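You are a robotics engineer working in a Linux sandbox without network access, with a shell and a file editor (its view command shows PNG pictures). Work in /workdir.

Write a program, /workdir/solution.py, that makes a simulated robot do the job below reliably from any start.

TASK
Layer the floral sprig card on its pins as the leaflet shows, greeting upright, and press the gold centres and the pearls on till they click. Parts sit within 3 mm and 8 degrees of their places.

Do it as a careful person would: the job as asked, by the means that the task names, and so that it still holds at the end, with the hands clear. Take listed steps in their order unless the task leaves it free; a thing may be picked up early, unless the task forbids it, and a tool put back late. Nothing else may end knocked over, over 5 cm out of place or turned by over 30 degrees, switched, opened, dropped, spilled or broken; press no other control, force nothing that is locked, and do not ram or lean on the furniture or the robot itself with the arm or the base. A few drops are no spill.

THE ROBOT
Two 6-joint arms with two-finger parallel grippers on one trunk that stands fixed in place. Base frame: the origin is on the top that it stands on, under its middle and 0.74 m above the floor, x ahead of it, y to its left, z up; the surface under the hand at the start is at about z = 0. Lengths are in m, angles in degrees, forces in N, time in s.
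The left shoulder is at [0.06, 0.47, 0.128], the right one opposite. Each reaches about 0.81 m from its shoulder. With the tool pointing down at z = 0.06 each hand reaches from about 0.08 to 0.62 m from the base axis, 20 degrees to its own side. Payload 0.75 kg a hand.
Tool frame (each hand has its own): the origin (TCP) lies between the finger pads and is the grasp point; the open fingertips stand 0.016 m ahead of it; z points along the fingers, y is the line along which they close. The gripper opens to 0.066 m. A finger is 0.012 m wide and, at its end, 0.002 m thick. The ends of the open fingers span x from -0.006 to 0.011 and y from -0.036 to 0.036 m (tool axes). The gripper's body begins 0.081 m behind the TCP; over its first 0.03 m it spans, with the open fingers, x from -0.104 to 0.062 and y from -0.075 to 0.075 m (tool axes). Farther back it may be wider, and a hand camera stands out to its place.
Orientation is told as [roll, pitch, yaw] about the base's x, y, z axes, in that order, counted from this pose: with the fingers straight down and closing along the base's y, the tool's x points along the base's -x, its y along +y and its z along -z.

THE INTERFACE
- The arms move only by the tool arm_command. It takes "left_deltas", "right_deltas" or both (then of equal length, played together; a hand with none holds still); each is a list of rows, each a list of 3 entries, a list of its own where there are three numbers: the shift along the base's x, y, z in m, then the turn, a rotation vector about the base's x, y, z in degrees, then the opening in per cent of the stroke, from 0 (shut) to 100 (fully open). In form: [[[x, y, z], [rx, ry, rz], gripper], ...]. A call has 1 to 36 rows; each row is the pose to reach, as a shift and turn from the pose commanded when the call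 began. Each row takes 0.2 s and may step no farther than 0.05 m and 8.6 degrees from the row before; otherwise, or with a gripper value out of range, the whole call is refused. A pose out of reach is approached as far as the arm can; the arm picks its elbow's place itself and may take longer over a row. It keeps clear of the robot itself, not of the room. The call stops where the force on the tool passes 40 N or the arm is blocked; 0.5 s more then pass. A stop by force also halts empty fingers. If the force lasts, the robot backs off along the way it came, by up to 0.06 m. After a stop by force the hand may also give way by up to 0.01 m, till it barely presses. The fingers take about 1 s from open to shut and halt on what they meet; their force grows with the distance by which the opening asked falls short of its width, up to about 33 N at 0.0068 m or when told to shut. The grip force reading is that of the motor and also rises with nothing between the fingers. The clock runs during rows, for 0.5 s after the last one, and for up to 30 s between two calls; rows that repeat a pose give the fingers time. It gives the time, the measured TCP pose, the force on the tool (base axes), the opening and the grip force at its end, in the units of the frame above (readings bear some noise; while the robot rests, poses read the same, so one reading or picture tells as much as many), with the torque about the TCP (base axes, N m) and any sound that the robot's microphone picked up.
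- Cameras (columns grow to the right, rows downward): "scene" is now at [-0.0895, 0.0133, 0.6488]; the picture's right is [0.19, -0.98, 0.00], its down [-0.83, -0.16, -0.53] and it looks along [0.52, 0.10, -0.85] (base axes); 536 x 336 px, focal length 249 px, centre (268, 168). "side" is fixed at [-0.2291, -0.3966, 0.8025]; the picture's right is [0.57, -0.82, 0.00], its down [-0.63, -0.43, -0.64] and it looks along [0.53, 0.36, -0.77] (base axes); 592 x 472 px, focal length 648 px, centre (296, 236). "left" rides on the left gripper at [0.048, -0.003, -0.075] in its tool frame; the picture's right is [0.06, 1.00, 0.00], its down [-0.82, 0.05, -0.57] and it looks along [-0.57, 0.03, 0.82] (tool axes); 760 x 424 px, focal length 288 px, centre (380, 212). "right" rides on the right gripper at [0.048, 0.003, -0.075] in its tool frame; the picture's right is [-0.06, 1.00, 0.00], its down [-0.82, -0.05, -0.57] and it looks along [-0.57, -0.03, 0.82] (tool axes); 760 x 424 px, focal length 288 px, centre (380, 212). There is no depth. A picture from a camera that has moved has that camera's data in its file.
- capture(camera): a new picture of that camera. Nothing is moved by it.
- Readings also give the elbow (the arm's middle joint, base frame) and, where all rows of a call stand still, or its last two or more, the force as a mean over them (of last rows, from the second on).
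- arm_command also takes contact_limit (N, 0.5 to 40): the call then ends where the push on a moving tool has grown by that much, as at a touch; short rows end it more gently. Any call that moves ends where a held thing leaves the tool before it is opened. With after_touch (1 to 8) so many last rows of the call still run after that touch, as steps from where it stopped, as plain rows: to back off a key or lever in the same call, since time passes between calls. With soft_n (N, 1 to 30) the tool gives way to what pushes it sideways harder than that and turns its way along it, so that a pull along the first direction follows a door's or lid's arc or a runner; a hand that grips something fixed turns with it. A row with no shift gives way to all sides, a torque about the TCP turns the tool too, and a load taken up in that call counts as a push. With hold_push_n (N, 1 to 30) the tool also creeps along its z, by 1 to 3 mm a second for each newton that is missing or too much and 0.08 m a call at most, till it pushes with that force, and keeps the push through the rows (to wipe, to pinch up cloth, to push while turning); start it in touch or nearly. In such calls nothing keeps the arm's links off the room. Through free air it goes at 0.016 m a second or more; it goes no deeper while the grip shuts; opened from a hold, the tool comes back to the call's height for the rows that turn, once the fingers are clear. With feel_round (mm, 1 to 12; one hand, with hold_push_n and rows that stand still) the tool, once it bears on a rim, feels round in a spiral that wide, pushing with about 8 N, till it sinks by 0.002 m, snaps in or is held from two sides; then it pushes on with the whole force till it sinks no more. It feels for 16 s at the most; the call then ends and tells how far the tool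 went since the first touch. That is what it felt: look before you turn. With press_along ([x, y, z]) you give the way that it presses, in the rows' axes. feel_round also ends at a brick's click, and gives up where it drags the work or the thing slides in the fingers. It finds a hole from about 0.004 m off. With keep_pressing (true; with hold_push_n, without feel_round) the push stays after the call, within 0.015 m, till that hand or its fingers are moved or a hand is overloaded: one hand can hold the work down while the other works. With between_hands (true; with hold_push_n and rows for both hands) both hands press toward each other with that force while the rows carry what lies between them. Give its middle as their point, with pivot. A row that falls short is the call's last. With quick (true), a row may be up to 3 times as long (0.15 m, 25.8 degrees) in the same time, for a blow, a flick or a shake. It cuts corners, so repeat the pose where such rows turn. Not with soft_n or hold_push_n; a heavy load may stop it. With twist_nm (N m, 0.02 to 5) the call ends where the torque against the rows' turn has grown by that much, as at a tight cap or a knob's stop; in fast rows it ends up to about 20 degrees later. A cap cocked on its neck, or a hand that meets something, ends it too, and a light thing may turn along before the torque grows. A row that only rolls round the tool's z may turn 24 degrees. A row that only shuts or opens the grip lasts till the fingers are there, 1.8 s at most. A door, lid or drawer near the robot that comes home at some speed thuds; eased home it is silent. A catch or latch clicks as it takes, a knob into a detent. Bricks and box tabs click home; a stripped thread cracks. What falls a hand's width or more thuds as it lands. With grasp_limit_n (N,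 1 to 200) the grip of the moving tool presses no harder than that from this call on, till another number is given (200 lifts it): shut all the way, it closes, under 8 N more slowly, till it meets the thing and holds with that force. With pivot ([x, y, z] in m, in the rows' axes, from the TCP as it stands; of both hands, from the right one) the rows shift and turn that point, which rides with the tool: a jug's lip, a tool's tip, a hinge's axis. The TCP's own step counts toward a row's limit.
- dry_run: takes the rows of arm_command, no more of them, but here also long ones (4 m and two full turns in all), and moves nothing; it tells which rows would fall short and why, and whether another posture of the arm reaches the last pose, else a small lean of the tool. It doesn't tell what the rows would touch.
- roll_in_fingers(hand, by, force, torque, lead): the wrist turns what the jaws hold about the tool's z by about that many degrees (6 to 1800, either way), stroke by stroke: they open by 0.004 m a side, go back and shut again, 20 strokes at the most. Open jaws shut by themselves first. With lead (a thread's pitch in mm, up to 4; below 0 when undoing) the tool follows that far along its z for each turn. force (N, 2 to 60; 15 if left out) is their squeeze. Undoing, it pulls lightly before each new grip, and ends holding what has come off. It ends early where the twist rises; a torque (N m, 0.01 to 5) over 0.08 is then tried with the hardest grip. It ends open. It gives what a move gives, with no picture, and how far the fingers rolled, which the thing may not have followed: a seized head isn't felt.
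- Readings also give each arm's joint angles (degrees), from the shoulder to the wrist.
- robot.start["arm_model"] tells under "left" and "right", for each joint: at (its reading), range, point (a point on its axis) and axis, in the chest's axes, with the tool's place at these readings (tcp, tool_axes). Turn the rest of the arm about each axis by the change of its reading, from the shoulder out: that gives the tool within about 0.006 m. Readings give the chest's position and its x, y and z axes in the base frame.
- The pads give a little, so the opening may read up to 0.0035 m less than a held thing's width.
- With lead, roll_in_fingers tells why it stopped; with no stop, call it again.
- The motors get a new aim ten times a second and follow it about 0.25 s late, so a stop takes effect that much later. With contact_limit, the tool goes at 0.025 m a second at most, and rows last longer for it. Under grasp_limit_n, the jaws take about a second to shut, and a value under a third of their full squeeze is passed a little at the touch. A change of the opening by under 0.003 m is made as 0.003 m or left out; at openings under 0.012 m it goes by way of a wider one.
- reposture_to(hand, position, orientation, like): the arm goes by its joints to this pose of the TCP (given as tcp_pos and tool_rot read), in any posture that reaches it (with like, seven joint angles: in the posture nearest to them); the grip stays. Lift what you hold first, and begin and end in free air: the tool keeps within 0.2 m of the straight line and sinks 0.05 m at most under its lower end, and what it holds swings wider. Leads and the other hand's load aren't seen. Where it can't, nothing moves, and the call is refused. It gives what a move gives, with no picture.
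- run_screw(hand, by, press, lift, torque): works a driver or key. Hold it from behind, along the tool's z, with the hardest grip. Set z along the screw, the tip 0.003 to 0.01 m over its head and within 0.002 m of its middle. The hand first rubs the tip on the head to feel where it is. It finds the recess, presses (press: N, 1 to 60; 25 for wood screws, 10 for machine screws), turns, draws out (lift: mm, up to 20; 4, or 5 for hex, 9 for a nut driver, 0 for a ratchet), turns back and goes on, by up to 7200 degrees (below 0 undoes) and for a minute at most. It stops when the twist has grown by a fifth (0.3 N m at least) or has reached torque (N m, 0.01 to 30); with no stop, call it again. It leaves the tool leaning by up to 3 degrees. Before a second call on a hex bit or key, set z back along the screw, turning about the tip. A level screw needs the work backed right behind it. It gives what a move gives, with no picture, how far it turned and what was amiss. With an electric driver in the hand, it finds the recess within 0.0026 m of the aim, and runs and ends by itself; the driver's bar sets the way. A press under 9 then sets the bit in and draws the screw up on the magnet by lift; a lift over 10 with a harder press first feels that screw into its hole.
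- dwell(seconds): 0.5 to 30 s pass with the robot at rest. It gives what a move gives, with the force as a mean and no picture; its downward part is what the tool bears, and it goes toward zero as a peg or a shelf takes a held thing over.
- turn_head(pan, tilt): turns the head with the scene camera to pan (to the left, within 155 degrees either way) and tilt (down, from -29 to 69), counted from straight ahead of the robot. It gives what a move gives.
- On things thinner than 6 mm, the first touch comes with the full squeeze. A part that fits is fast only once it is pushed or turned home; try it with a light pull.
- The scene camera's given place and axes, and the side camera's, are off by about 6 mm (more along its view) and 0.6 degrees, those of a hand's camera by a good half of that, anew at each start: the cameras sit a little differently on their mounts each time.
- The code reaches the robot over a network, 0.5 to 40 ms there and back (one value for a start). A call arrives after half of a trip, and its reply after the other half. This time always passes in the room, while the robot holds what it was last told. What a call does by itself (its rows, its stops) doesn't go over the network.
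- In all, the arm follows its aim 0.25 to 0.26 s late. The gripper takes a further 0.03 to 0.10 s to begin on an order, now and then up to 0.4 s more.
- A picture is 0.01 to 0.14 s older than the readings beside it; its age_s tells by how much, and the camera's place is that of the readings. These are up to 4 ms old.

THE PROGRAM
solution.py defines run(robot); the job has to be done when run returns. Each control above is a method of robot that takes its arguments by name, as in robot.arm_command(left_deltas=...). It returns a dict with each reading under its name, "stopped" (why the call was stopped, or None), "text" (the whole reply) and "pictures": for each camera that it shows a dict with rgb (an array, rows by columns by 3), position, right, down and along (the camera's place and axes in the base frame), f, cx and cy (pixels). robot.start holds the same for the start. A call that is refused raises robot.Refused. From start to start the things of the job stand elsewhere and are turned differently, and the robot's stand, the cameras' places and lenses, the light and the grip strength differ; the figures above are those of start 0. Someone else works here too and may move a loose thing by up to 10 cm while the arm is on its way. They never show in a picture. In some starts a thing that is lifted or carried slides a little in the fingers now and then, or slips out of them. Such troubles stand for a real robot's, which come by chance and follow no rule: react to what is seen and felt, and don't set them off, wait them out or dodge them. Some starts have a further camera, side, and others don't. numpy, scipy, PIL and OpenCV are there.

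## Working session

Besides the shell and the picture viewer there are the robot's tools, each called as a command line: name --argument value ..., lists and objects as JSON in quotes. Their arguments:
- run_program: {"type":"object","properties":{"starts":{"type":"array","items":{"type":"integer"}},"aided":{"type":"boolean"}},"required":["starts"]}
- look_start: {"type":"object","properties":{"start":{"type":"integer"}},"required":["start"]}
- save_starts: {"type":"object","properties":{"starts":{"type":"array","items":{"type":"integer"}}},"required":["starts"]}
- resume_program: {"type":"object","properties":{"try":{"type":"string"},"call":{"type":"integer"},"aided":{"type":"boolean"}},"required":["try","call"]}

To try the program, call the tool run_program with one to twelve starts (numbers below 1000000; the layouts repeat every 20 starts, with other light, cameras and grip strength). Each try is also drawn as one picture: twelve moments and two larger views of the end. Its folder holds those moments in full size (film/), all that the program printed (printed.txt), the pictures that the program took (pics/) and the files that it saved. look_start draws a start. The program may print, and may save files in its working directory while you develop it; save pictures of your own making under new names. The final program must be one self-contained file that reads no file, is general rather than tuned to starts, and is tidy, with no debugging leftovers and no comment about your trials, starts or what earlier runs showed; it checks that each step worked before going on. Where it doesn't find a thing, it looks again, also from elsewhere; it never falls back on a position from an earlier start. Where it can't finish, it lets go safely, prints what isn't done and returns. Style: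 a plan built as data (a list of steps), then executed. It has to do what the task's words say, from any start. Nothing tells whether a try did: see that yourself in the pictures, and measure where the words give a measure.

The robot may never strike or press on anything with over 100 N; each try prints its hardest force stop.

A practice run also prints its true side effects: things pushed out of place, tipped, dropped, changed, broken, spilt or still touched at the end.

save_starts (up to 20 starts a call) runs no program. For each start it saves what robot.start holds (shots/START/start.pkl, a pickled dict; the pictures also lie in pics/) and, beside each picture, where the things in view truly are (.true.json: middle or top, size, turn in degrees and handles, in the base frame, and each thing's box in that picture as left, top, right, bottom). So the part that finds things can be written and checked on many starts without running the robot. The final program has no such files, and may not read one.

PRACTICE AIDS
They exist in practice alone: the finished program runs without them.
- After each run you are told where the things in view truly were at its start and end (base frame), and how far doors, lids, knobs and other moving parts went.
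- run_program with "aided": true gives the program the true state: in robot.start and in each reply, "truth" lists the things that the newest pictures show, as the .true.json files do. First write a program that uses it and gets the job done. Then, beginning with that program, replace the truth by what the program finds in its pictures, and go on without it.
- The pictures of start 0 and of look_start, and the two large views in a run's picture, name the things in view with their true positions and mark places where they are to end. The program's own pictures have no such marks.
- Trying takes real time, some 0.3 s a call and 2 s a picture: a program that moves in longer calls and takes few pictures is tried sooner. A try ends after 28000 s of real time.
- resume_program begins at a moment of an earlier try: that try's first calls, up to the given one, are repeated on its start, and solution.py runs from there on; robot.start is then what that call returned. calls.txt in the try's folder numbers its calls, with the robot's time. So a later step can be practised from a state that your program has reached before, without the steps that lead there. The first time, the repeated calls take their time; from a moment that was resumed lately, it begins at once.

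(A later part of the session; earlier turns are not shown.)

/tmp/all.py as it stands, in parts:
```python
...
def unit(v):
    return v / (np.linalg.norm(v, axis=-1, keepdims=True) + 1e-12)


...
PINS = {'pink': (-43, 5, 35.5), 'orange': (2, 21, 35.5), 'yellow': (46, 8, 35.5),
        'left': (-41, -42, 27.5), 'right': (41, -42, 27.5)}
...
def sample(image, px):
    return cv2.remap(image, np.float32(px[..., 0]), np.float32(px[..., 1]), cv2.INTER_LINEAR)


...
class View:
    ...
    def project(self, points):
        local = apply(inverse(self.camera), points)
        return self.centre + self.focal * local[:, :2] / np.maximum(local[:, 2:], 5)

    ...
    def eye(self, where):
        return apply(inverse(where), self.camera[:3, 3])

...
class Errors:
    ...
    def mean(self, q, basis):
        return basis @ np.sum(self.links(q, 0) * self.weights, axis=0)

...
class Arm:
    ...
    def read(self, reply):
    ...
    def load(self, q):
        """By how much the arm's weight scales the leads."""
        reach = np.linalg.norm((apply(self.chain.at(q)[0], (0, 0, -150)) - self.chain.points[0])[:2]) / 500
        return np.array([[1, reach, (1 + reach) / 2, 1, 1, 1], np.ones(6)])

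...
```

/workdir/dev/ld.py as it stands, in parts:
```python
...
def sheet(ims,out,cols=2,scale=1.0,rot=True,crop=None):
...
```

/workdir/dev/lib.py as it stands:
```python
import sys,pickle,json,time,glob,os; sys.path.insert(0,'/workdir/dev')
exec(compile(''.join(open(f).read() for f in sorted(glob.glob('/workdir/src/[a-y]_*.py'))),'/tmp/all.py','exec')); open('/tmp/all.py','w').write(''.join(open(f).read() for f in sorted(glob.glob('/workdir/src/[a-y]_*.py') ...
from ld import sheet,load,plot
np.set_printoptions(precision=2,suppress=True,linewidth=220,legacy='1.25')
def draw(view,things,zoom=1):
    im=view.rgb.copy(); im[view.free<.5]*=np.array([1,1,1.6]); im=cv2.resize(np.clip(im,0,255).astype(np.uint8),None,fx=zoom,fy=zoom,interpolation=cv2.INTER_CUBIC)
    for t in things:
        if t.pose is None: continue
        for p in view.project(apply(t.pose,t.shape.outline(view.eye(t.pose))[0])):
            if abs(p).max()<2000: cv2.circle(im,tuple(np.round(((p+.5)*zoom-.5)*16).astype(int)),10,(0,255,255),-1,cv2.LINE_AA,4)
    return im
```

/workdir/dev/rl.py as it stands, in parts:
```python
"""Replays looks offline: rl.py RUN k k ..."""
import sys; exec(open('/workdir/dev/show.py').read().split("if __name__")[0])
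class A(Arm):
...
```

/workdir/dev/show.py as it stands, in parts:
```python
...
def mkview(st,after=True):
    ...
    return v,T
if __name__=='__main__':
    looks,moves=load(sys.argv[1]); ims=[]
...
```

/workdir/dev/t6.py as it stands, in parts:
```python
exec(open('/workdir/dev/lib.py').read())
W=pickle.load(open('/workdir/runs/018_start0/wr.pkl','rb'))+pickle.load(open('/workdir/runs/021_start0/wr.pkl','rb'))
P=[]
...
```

```bash
cd /workdir; for s in 25 28; do echo == $s; head -62 runs/024_start$s/printed.txt | cut -c1-260; done
```

```text
== 25
  look 0 call 10 l at [-31. -10.  91.] innov [-14.4    0.27   0.47] hits 185 / 203
  look 1 call 12 l at [-61.   1.  60.] innov [-0.64  0.69 -0.  ] hits 221 / 231
  look 2 call 14 l at [-171.   44.   76.] innov [-0.21  2.41  1.11] hits 155 / 179
  look 3 call 16 l at [-150.  133.  125.] innov [-0.45  0.26  0.13] hits 88 / 90
   examine centre 1 True 68 76 moved [ 5.1 -1.  -0. ] to [ -0.7 102.4   9. ] [ 0.  -0.  -5.7]
   examine centre 2 True 68 76 moved [ 2.2 -1.1 -0. ] to [-50.6 102.3   9. ] [ 0.  -0.  -2.9]
   examine centre 3 True 62 74 moved [ 0.5  0.7 -0. ] to [-112.3  168.1    9. ] [ 0.  -0.  -2.9]
   examine pearl 1 False 0 0 moved [0. 0. 0.] to [ -7.8 162.4   9. ] [ 0.   0.  -2.9]
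   examine pearl 2 False 0 0 moved [0. 0. 0.] to [ -7.8 162.4   9. ] [ 0.   0.  -2.9]
  look 4 call 22 r at [  9. -13.  87.] innov [-9.12 -1.34 -2.72] hits 154 / 177
  look 5 call 24 r at [60.  1. 59.] innov [ 0.17 -0.05 -0.14] hits 218 / 222
   examine large yellow True 63 65 moved [ 1.2  1.9 -0. ] to [216.2 134.9  21. ] [ 0.   0.  -0.2]
   examine small pink True 62 65 moved [0.4 1.3 0. ] to [144.9 -41.2  21. ] [-0.   0.   0.1]
   examine small yellow True 65 65 moved [0.5 0.9 0. ] to [145.   46.9  21. ] [ 0.  0. -0.]
  look 6 call 26 r at [169.  39.  76.] innov [-0.32 -0.57 -0.13] hits 339 / 364
   examine small orange True 62 65 moved [1.9 0.1 0. ] to [144.9 134.6  21. ] [0. 0. 0.]
  look 7 call 28 r at [149. 135. 127.] innov [-2.57 -0.63  1.73] hits 203 / 214
   examine pearl 1 True 69 72 moved [-1.1  0.2 -0. ] to [ 44.3 137.7   9. ] [ 0.   0.  -2.9]
   examine pearl 2 True 61 70 moved [-0.8  0.5 -0. ] to [ 97.6 163.    9. ] [ 0.   0.  -2.9]
map {'card': [0.0, -0.0], 'mat': [0.0, 50.0], 'panel': [-229.0, -10.0], 'banner': [-1.0, 157.0], 'large pink': [215.0, 46.0], 'large orange': [217.0, -41.0], 'large yellow': [216.0, 135.0], 'small pink': [145.0, -41.0], 'small orange': [145.0, 135.0], 'small y
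CHECKPOINT 28 step 0 clock 43.6
  look 8 call 32 l at [-198.  -22.  113.] innov [-0.15 -0.39 -0.21] hits 118 / 120
   examine panel True 142 142 moved [-0.9  0.5  0. ] to [-230.2   -9.6   23. ] [ 0.   0.  -0.1]
  look 9 call 36 r at [-111.  -10.   85.] innov [ 0.29  0.72 -0.05] hits 170 / 175
  look 10 call 38 r at [-151.  -10.   50.] innov [0.06 0.07 0.38] hits 132 / 135
  look 11 call 40 r at [-154.  -10.   31.] innov [0.15 0.08 0.02] hits 105 / 115
  settle True xy [2.9 1.3 1.  0.3] z [-4.   2.2  2.   0.6] rot [ 0.1 -0.7  0.6] F [-5.  2. -2.]
  squeezed (20,) opening 0.8 pinch 32.7
  look 12 call 51 l at [-45. -13. 125.] innov [ 0.12 -0.37 -0.38] hits 319 / 383 grip [-1.   -3.92 69.44] is [-2.9   1.95 71.13] [ -0.2 -20.7  -0.5] 199 229
  settle True xy [1.5 1.  1.2] z [-10.4   2.2   0.4] rot [0.1 1.  0.1] F [-1.  1. -2.]
  look 13 call 54 l at [-45. -13. 125.] innov [-0.04  0.14  0.19] hits 361 / 433 grip [-1.64 -2.99 69.6 ] is [-3.92  2.7  61.03] [  1.1 -20.9  -0.5] 208 241
  settle True xy [2.6 1.9 0.6 0.5] z [-7.3  0.8  1.3 -0.3] rot [ 0.4  1.  -0.1] F [ 2. -1.  3.]
  look 14 call 58 l at [-45. -13. 125.] innov [ 0.26 -0.07  0.07] hits 380 / 437 grip [-1.36 -2.47 69.66] is [-3.99  0.17 54.91] [  0.1 -21.1   0.2] 219 243
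  settle True xy [0.8 0.6 0.2 0.3 2.  0.2] z [-0.9  0.8  1.1  1.4  0.9 -0.6] rot [-0.   0.2  0.3] F [ 1. -2.  2.]
  look 15 call 64 l at [-45. -13. 125.] innov [ 0.52 -0.04 -0.29] hits 381 / 437 grip [-1.51 -3.14 69.49] is [-2.96  0.33 53.54] [  0.2 -20.5  -0.4] 215 244
  look 16 call 66 l at [-45. -13. 125.] innov [-0.27  0.07  0.04] hits 394 / 439 grip [-1.66 -2.71 69.63] is [-2.97 -0.56 47.8 ] [ -0.5 -20.9  -0.1] 211 245
  settle True xy [0.5 1.9 1.6 0.4] z [-3.4 -3.8 -1.5 -0.6] rot [-0.4  0.8  0. ] F [ 0. -2.  0.]
  look 17 call 70 l at [-45. -13. 125.] innov [ 0.32 -0.27 -0.2 ] hits 394 / 443 grip [-1.37 -2.71 69.69] is [-2.67 -0.74 45.11] [  0.6 -21.2  -0.1] 208 247
  look 18 call 74 l at [-44. -14. 124.] innov [ 0.22 -0.31 -0.39] hits 184 / 260
   examine panel True 141 142 moved [-0.6 -0.6 -0.9] to [-0.6 -0.6 13.4] [-0.4 -0.4 -0.4]
PLACED panel [-0.6 -0.6 -0.9] -0.4 truth [([-1.0, 0.0, 15.0], 0.0, 0, [0.014, 0.016])]
panel: done
CHECKPOINT 74 step 1 clock 117.2
 grasp stem left at [-232.  135.   21.] yaw -180 lean 0 width 14.2
  look 19 call 78 l at [-238.  135.   54.] innov [-4.78 -0.01  0.85] hits 184 / 196
   examine stem True 185 201 moved [-2.3  2.2 -0. ] to [-234.3  137.2   21. ] [-0.   0.   0.1]
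   examine centre 3 True 63 82 moved [-3.4 -0.3 -0. ] to [-115.6  167.8    9. ] [ 0.  -0.  -2.9]
  look 20 call 80 l at [-234.  136.   25.] innov [-0.06 -0.3  -0.03] hits 286 / 320
  settle True xy [1.  0.5 1.1 0.4] z [-5.2  1.1  1.  -0.4] rot [ 0.1 -0.1  0.3] F [ 7. 10. -2.]
  squeezed (7, 0) opening 14.0 pinch 9.3
  settle True xy [0.  0.8 0.7 0.8] z [8.  7.2 4.  0.4] rot [-0.5  0.2 -0.1] F [ 5.  7. -7.]
  look 21 call 89 l at [-234.  137.   49.] innov [-0.08  0.07  0.09] hits 225 / 263 grip [ 0.38  0.05 -0.86] is [-234.55  137.21   49.51] [ 0.1 -0.7  0. ] 198 209
   examine centre 1 True 44 76 moved [-2.7 -1.  -0. ] to [ -3.4 101.4   9. ] [ 0.  -0.  -5.7]
  look 22 call 91 l at [ 0. 19. 39.] innov [-2.39 -0.64 -2.12] hits 332 / 409 grip [ 0.39 -0.01 -0.75] is [-0.01 19.03 39.98] [-1.3  0.5 -0.4] 188 210
  settle True xy [3.3 0.7 1.2 0.7 0.3] z [-2.   3.9  0.2 -1.5  0.6] rot [ 0.9 -0.2 -0.1] F [-0. -0.  2.]
  look 23 call 96 l at [ 3. 21. 37.] innov [-0.19  0.05 -0.09] hits 344 / 407 grip [ 0.42  0.   -0.75] is [ 2.51 21.28 37.36] [-1.2 -0.2  0.2] 195 212
  settle True xy [0.1 0.6 0.1 0.3] z [ 0.6 -0.8  1.3  0. ] rot [-0.  -0.2 -0.2] F [ 8.  4. -6.]
  look 24 call 100 l at [ 3. 21. 37.] innov [-0.17  0.11  0.09] hits 340 / 408 grip [ 0.43  0.   -0.74] is [ 2.2  21.08 38.03] [-0.2 -0.1  0.3] 194 211
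  settle True xy [0.3] z [-0.] rot [ 0.3 -0.1 -0.2] F [ 8.  4. -6.]
  settle True xy [0.4 0.6 0. ] z [-1.4 -1.3 -0.9] rot [ 0.3 -0.2 -0.3] F [-10.  -5.   3.]
  look 25 call 104 l at [ 2. 21. 33.] innov [-0.    0.23  0.2 ] hits 332 / 405 grip [ 0.43 -0.09 -0.85] is [ 1.97 21.16 33.67] [-2.7  0.4  0.3] 191 211
stem: it missed its pins
== 28
  look 0 call 10 l at [-18. -11.  94.] innov [ 2.4  -1.09  3.72] hits 182 / 208
  look 1 call 12 l at [-60.   0.  60.] innov [ 0.32 -0.62  0.47] hits 217 / 223
  look 2 call 14 l at [-170.   39.   75.] innov [-0.67 -1.35 -0.63] hits 147 / 171
  look 3 call 16 l at [-150.  132.  125.] innov [-0.05 -0.36 -0.4 ] hits 88 / 88
   examine centre 1 True 61 74 moved [ 1.   0.4 -0. ] to [-86.5 156.    9. ] [ 0.  -0.  -2.9]
   examine centre 2 True 59 74 moved [ 0.8  0.5 -0. ] to [-98.7 102.1   9. ] [ 0.  -0.  -2.9]
   examine pearl 1 False 0 0 moved [0. 0. 0.] to [ 10.5 162.7   9. ] [ 0.   0.  -2.9]
   examine pearl 2 False 0 0 moved [0. 0. 0.] to [ 10.5 162.7   9. ] [ 0.   0.  -2.9]
   examine small yellow True 64 65 moved [0.2 1.2 0. ] to [145.1  47.   21. ] [ 0.  -0.   0.4]
  look 4 call 22 r at [22. -8. 90.] innov [2.32 1.64 1.47] hits 209 / 231
  look 5 call 24 r at [60.  0. 61.] innov [-0.26 -0.11  0.15] hits 221 / 225
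   examine large yellow True 62 65 moved [ 0.8  0.6 -0. ] to [216.2 135.   21. ] [ 0.   0.  -0.1]
   examine small pink True 62 65 moved [0.2 1.6 0. ] to [145.1 -41.   21. ] [-0.  0.  0.]
  look 6 call 26 r at [170.  41.  75.] innov [ 0.49 -0.19  0.09] hits 341 / 365
   examine small orange True 63 65 moved [0.  0.5 0. ] to [144.9 134.9  21. ] [0.  0.  0.3]
  look 7 call 28 r at [149. 134. 125.] innov [-0.18  0.2   0.53] hits 180 / 192
   examine centre 3 True 70 75 moved [-1.4  0.4 -0. ] to [ 87.5 168.3   9. ] [ 0.   0.  -2.9]
   examine pearl 1 True 55 70 moved [-0.9 -0.5 -0. ] to [136.  179.4   9. ] [ 0.   0.  -2.9]
map {'card': [-0.0, 0.0], 'mat': [0.0, 50.0], 'panel': [-230.0, -9.0], 'banner': [-1.0, 157.0], 'large pink': [215.0, 44.0], 'large orange': [215.0, -43.0], 'large yellow': [216.0, 135.0], 'small pink': [145.0, -41.0], 'small orange': [145.0, 135.0], 'small ye
CHECKPOINT 28 step 0 clock 43.4
  look 8 call 32 l at [-200.  -21.  114.] innov [0.94 0.25 0.77] hits 128 / 128
   examine panel True 143 143 moved [-0.1 -0.4 -0. ] to [-230.    -9.6   23. ] [-0.  -0.  -0.1]
   examine centre 2 True 72 78 moved [-1.3  0.2 -0. ] to [-100.1  102.3    9. ] [ 0.  -0.  -2.9]
  look 9 call 36 r at [-114.  -10.   87.] innov [-0.09  0.02 -0.29] hits 219 / 227
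  look 10 call 38 r at [-153.  -11.   51.] innov [ 0.2  -0.58  0.47] hits 168 / 168
  look 11 call 40 r at [-155.  -10.   34.] innov [-0.38 -0.21  0.12] hits 176 / 187
  settle True xy [2.  1.4 0.7] z [-7.  -3.  -0.2] rot [-0.1 -0.2  0.4] F [ 6. -1.  4.]
  squeezed (20,) opening 0.8 pinch 33.1
  look 12 call 50 l at [-45. -14. 124.] innov [0.16 0.18 0.44] hits 384 / 483 grip [ 1.94 -3.   70.55] is [-3.95  1.26 71.95] [ -0.3 -20.6  -0.5] 184 235
  settle True xy [0.9 0.9 1.2] z [-11.3  -5.8   0.6] rot [-0.2  1.2  0.3] F [ 1. -1. -0.]
  look 13 call 53 l at [-45. -14. 124.] innov [ 0.31 -0.07  0.25] hits 422 / 482 grip [ 1.81 -1.77 70.65] is [-4.54  1.59 61.  ] [  0.7 -20.2  -0.6] 196 240
  settle True xy [2.1 0.6] z [-7.7  0. ] rot [-0.2  1.  -0.1] F [ 5. -3.  2.]
  look 14 call 55 l at [-44. -14. 124.] innov [ 0.4  -0.11  0.01] hits 445 / 520 grip [ 1.83 -2.31 70.49] is [-3.23 -0.4  53.44] [  0.7 -21.3  -0.2] 201 243
  settle False xy [0.7 0.8 1.2 1.6 0.7 1.9 0.6 0.6 1.6] z [ 0.7  1.   0.7 -1.1 -0.6 -0.5 -1.6  1.2 -0. ] rot [-0.   1.2  0. ] F [ 0. -1. -3.]
  look 15 call 64 l at [-44. -14. 124.] innov [ 0.23 -0.28  0.25] hits 448 / 521 grip [ 1.82 -1.9  70.81] is [-4.13 -1.29 54.38] [  0.3 -21.3  -0.1] 199 243
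  look 16 call 66 l at [-44. -14. 124.] innov [ 0.29  0.01 -0.12] hits 447 / 522 grip [ 1.62 -2.21 70.63] is [-3.56 -1.74 50.92] [ -0.2 -21.4   0.1] 199 243
  settle False xy [1.9 0.2 1.2 0.6 0.5] z [-6.2 -4.9 -3.9 -3.6 -2.5] rot [0.1 1.2 0. ] F [1. 0. 1.]
  look 17 call 71 l at [-44. -14. 124.] innov [-0.15  0.05  0.  ] hits 458 / 519 grip [ 1.7  -1.87 70.6 ] is [-3.22 -0.6  47.74] [ -0.1 -21.7   0. ] 189 239
  look 18 call 75 l at [-44. -14. 124.] innov [ 0.25 -0.23 -0.38] hits 306 / 343
   examine panel True 140 140 moved [-0.5  0.  -1.1] to [-0.5  0.  13.2] [-0.2 -0.9 -0.7]
PLACED panel [-0.5  0.  -1.1] -0.7 truth [([0.0, 0.0, 15.0], -1.0, 0, [0.014, 0.016])]
panel: done
CHECKPOINT 75 step 1 clock 120.4
 grasp stem left at [-230.1  135.6   21. ] yaw -180 lean 0 width 14.2
  look 19 call 79 l at [-232.  135.   53.] innov [-1.16 -0.28 -0.84] hits 239 / 266
   examine stem True 180 198 moved [ 0.   1.8 -0. ] to [-230.1  137.4   21. ] [0.  0.  0.2]
  look 20 call 81 l at [-230.  138.   26.] innov [-0.14 -0.03  0.05] hits 252 / 277
  settle True xy [0.9 0.4] z [-6.1  0.6] rot [ 0.7 -0.6  0.3] F [-1. -0.  3.]
  squeezed (7, 0) opening 13.8 pinch 9.1
  settle True xy [0.  0.6 0.4 0.2] z [8.  5.2 3.1 0.8] rot [-0.4  0.4 -0.1] F [ 5.  3. -5.]
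  look 21 call 88 l at [-230.  137.   46.] innov [-0.02  0.04  0.05] hits 224 / 236 grip [ 0.    0.04 -1.87] is [-230.15  136.94   48.06] [-0.4  0.2  0.1] 186 197
  look 22 call 90 l at [-1. 22. 39.] innov [-1.91  0.14 -0.6 ] hits 271 / 317 grip [ 0.02  0.02 -1.83] is [-0.9  22.5  41.29] [-0.8  0.3  0.1] 185 196
  settle True xy [3.7 2.3 0.3 0.8 0.1] z [-3.3  4.2 -1.6  0.7  0.6] rot [ 0.   0.3 -0. ] F [-6. -3. -2.]
  look 23 call 95 l at [ 2. 22. 35.] innov [-0.65  0.41 -0.13] hits 288 / 311 grip [-0.02  0.02 -1.79] is [ 1.95 21.63 37.21] [-0.1 -0.6  0. ] 187 197
  settle True xy [0.8 0.6 0.7 0.8 0.3] z [ 0.8  0.2 -0.4 -0.8 -1. ] rot [ 0.4  0.3 -0. ] F [-2. -1. -0.]
  settle True xy [0.9 0.9 1.2 1. ] z [-2.9 -2.2 -1.5 -1.2] rot [ 0.5  0.5 -0. ] F [-12.  -2.   4.]
  look 24 call 104 l at [ 3. 21. 32.] innov [-0.07 -0.17  0.19] hits 283 / 303 grip [ 0.04 -0.03 -1.97] is [ 2.83 20.54 34.05] [-1.9  0.4 -0.1] 183 194
stem: it missed its pins
  TROUBLE truth [([3.0, 0.0, 36.0], 0.0, 0, [0.035, 0.038])]
CHECKPOINT 104 step 1 clock 158.7
  settle True xy [0.  0.9 1.3 0.6] z [11.9  7.   4.5 -0.3] rot [-0.1  0.5  0.1] F [15.  3. -1.]
  look 25 call 108 l at [ 3. 20. 44.] innov [-0.31  0.2  -0.47] hits 294 / 338 grip [ 0.07 -0.04 -1.95] is [ 2.73 20.16 45.82] [-1.9 -0.4 -0. ] 184 195
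```

View /workdir/runs/024_start28/film.png

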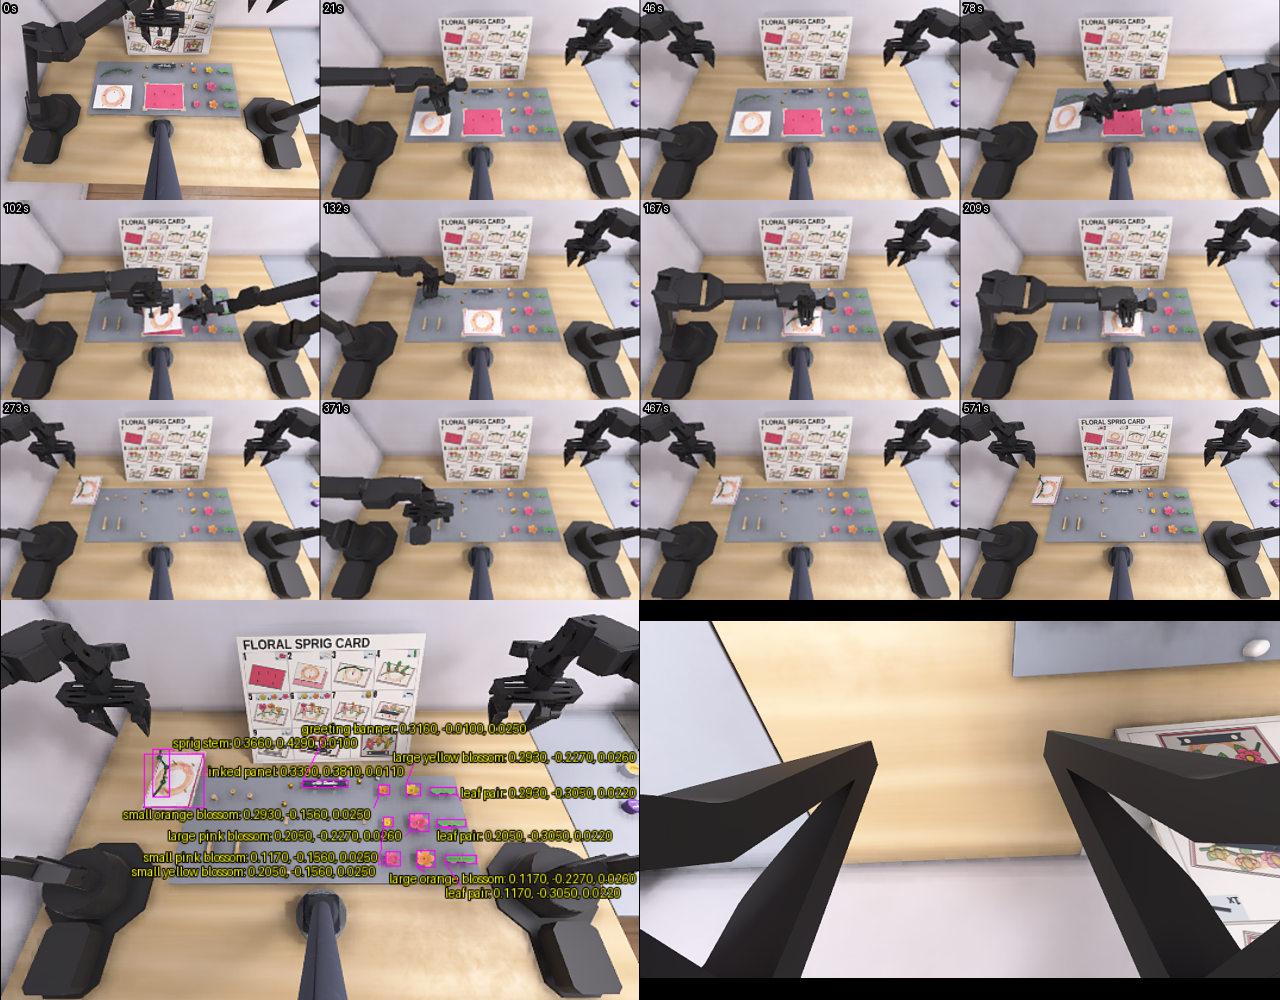

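```bash
cd /workdir; python3 dev/show.py 024_start21 22 24 cols=1 z=1.8 crop=0,0,760,300
```

```text
(no output)
```

View /workdir/v/s.png

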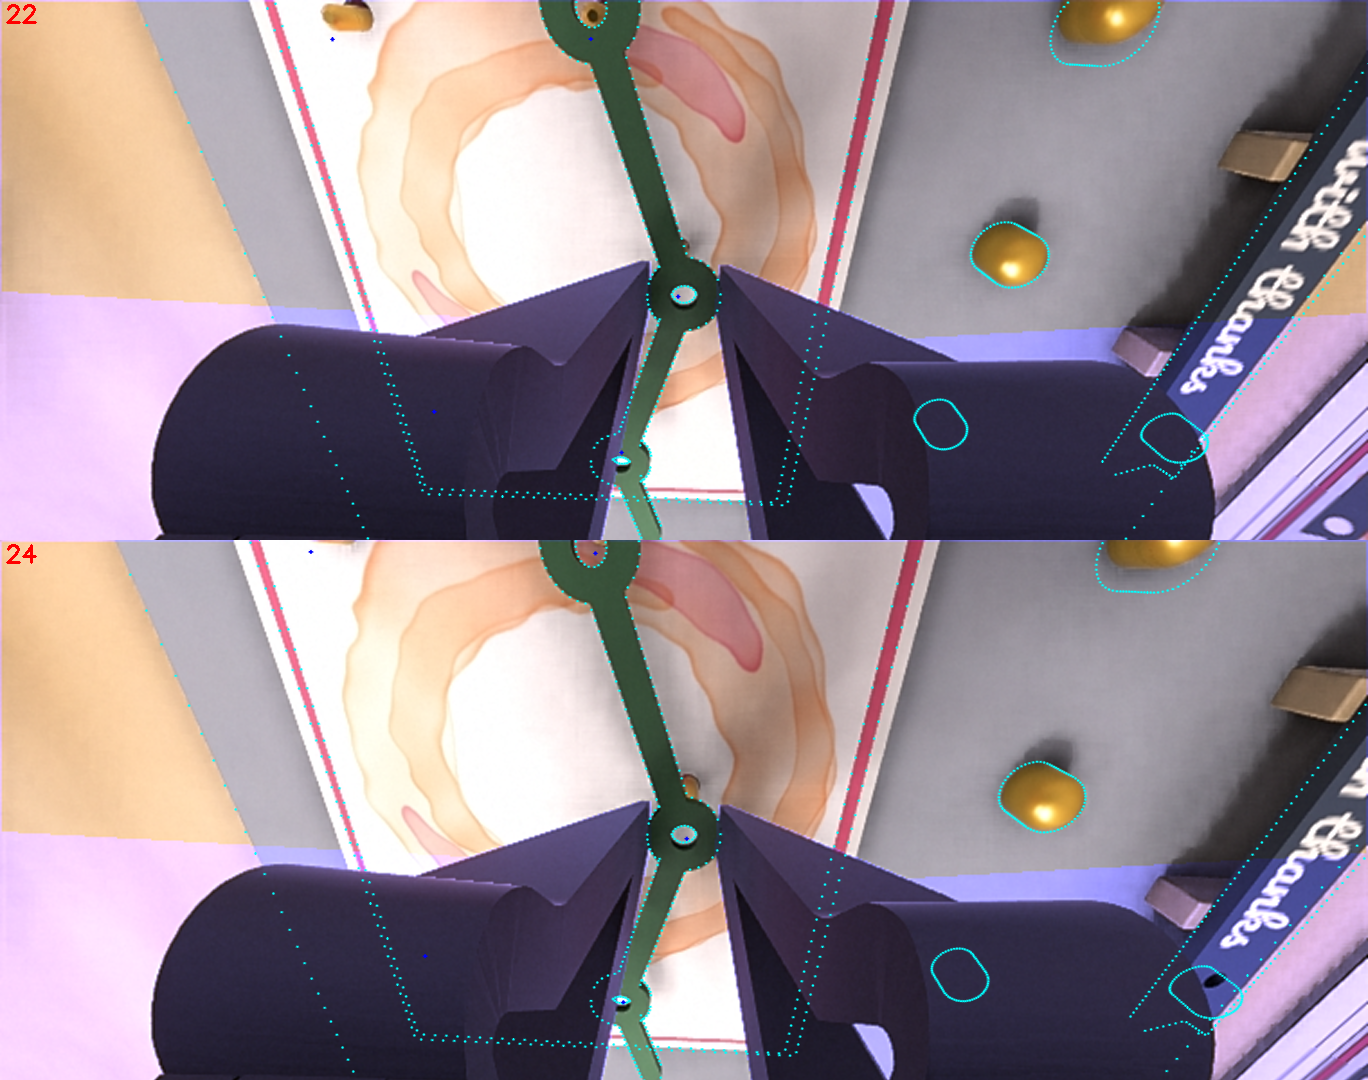

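```bash
cd /workdir; cat dev/pins.py | head -40; cat > dev/g4.py <<'E'
exec(open('/workdir/dev/show.py').read().split("if __name__")[0])
ims=[]
for run,k in (('024_start21',1),('024_start21',5),('024_start21',18),('024_start22',18),('024_start28',18),('018_start0',24),('018_start0',20)):
    looks,_=load(run); v,T=mkview(looks[k])
    for n,p in PINS.items():
        p=np.array(p,float); eye=v.camera[:3,3]; s=unit((p-eye)*[1,1,0]); a=np.cross(s,[0,0,1])
        X,Z=np.meshgrid(np.arange(-7,7,.1),np.arange(40,10,-.1))
        P=p*[1,1,0]+X.reshape(-1,1)*a+Z.reshape(-1,1)*[0,0,1]
        px=v.project(P).reshape(*X.shape,2); im=cv2.remap(v.rgb,np.float32(px[...,0]),np.float32(px[...,1]),cv2.INTER_CUBIC)
        if sample(v.free,px).mean()<.8: continue
        im=np.clip(im,0,255).astype(np.uint8); im[:,50:91:20][::6]=(0,0,255); im[int((40-p[2])*10),::6]=(0,0,255)
        cv2.putText(im,f'{k} {n[:2]} {np.degrees(np.arctan2(np.hypot(*(p-eye)[:2]),eye[2]-p[2])):.0f}',(2,14),0,.5,(0,0,0)); ims.append(im)
sheet(ims,'s',10,rot=False)
E
python3 dev/g4.py
```

```text
from ld import *; from vis0 import *
G,out=pickle.load(open('ba2.pkl','rb')); print({k:round(float(x),2) for k,x in G.items()})
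L,P=load('004_start0'); ims=[]
for i in (16,17,18):
    v=View(P[i],np.array([-.03,.08,5.1])); v.R,v.p=out['004',i][:2]; print(out['004',i][4:])
    for h in range(5):
        c=np.array([G['cx']+G[f'h{h}v'],G['cy']-G[f'h{h}u'],0]); d=c-v.p; d[2]=0; d/=np.linalg.norm(d); e=np.cross(d,[0,0,1])
        s,z=np.meshgrid(np.arange(-6,6,.05),np.arange(36,12,-.05)); X=c+s[...,None]*e+z[...,None]*[0,0,1]
        q=v.proj(X)[0].astype(np.float32); im=cv2.remap(P[i]['rgb'],q[...,0],q[...,1],cv2.INTER_CUBIC)
        for zz in range(14,36,2): cv2.line(im,(0,(36-zz)*20),(20,(36-zz)*20),(255,255,255)); cv2.putText(im,str(zz),(22,(36-zz)*20+4),0,.4,(255,255,255))
        for ss in (-2,0,2): cv2.line(im,(120+ss*20,0),(120+ss*20,480),(0,255,255)) if ss else 0
        ims.append(im)
sheet(ims[:10],'a',5,rot=False)
```

View /workdir/v/s.png

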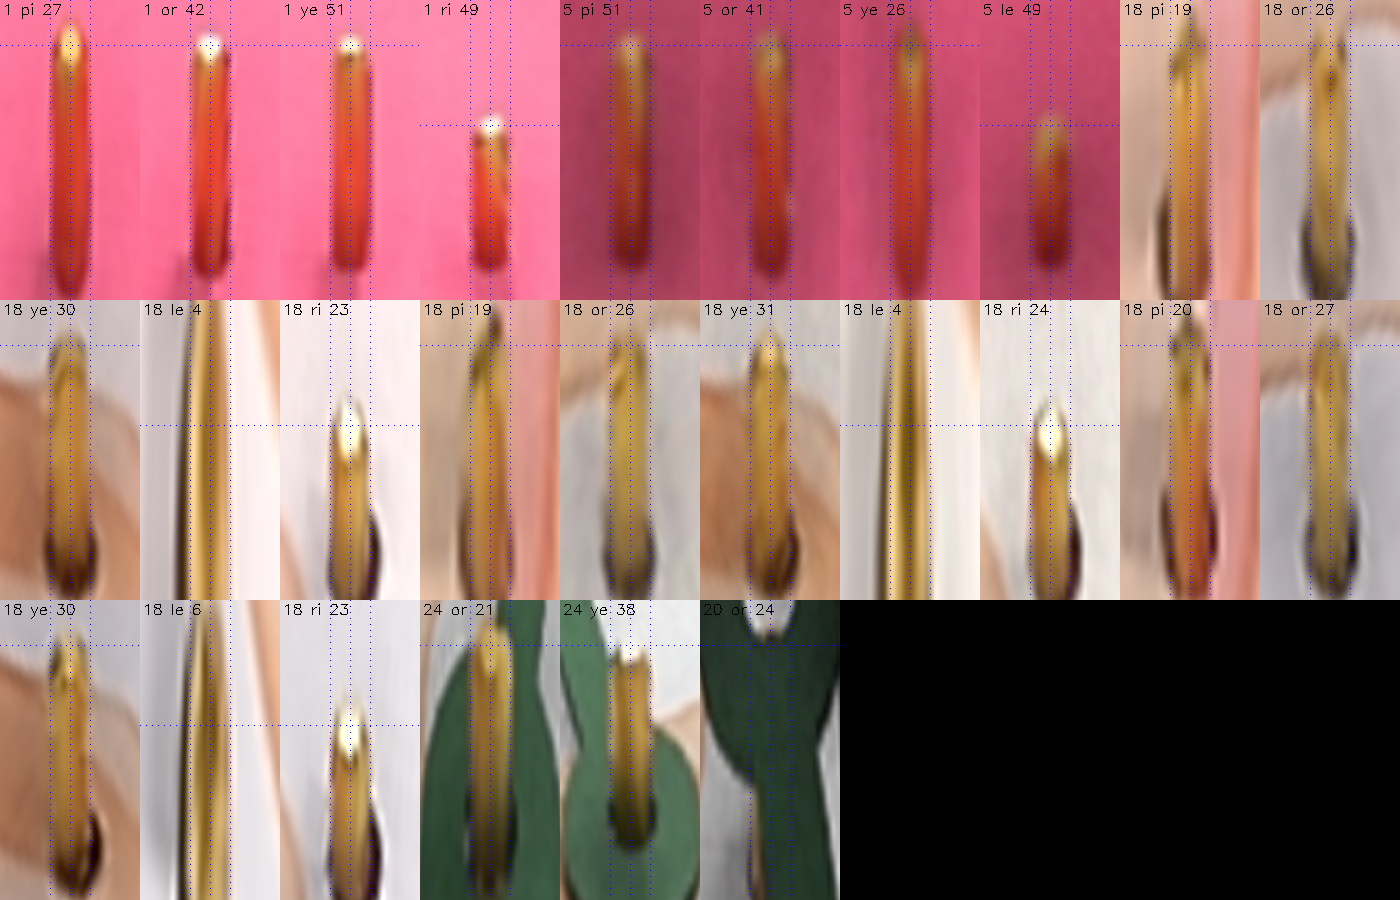

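```bash
cd /workdir; cat > dev/g5.py <<'E'
exec(open('/workdir/dev/show.py').read().split("if __name__")[0])
ims=[]
for run,k in (('024_start21',0),('024_start21',1),('024_start21',5),('024_start22',18),('024_start28',18),('018_start0',24),('018_start0',20)):
    looks,_=load(run); v,T=mkview(looks[k])
    for n,(c,o) in dict(R=((85.35,0),(1,0)),L=((-85.35,0),(-1,0)),T=((-20,60.4),(0,1)),B=((-20,-60.4),(0,-1))).items():
        c=np.array([*c,14.3]); o=np.array([*o,0]); a=np.cross(o,[0,0,1]); eye=v.camera[:3,3]
        X,Y=np.meshgrid(np.arange(-7,12,.1),np.arange(-7,7,.1))
        P=c+X.reshape(-1,1)*o+Y.reshape(-1,1)*a
        px=v.project(P).reshape(*X.shape,2); im=cv2.remap(v.rgb,np.float32(px[...,0]),np.float32(px[...,1]),cv2.INTER_CUBIC)
        if sample(v.free,px).mean()<.8: continue
        im=np.clip(im,0,255).astype(np.uint8); im[100:,70:171:10][::2]=(0,0,255); im[80:,70:171:50]=(0,0,255)
        cv2.putText(im,f'{k} {n} tan {(eye-c)@o/(eye[2]-14.3):.2f}',(2,14),0,.5,(0,0,255)); ims.append(im)
sheet(ims,'s',7,rot=False)
E
python3 dev/g5.py; cp v/s.png v/s1.png; python3 dev/show.py 024_start21 18 raw=1 z=2 crop=100,0,660,260 cols=1
```

```text
(no output)
```

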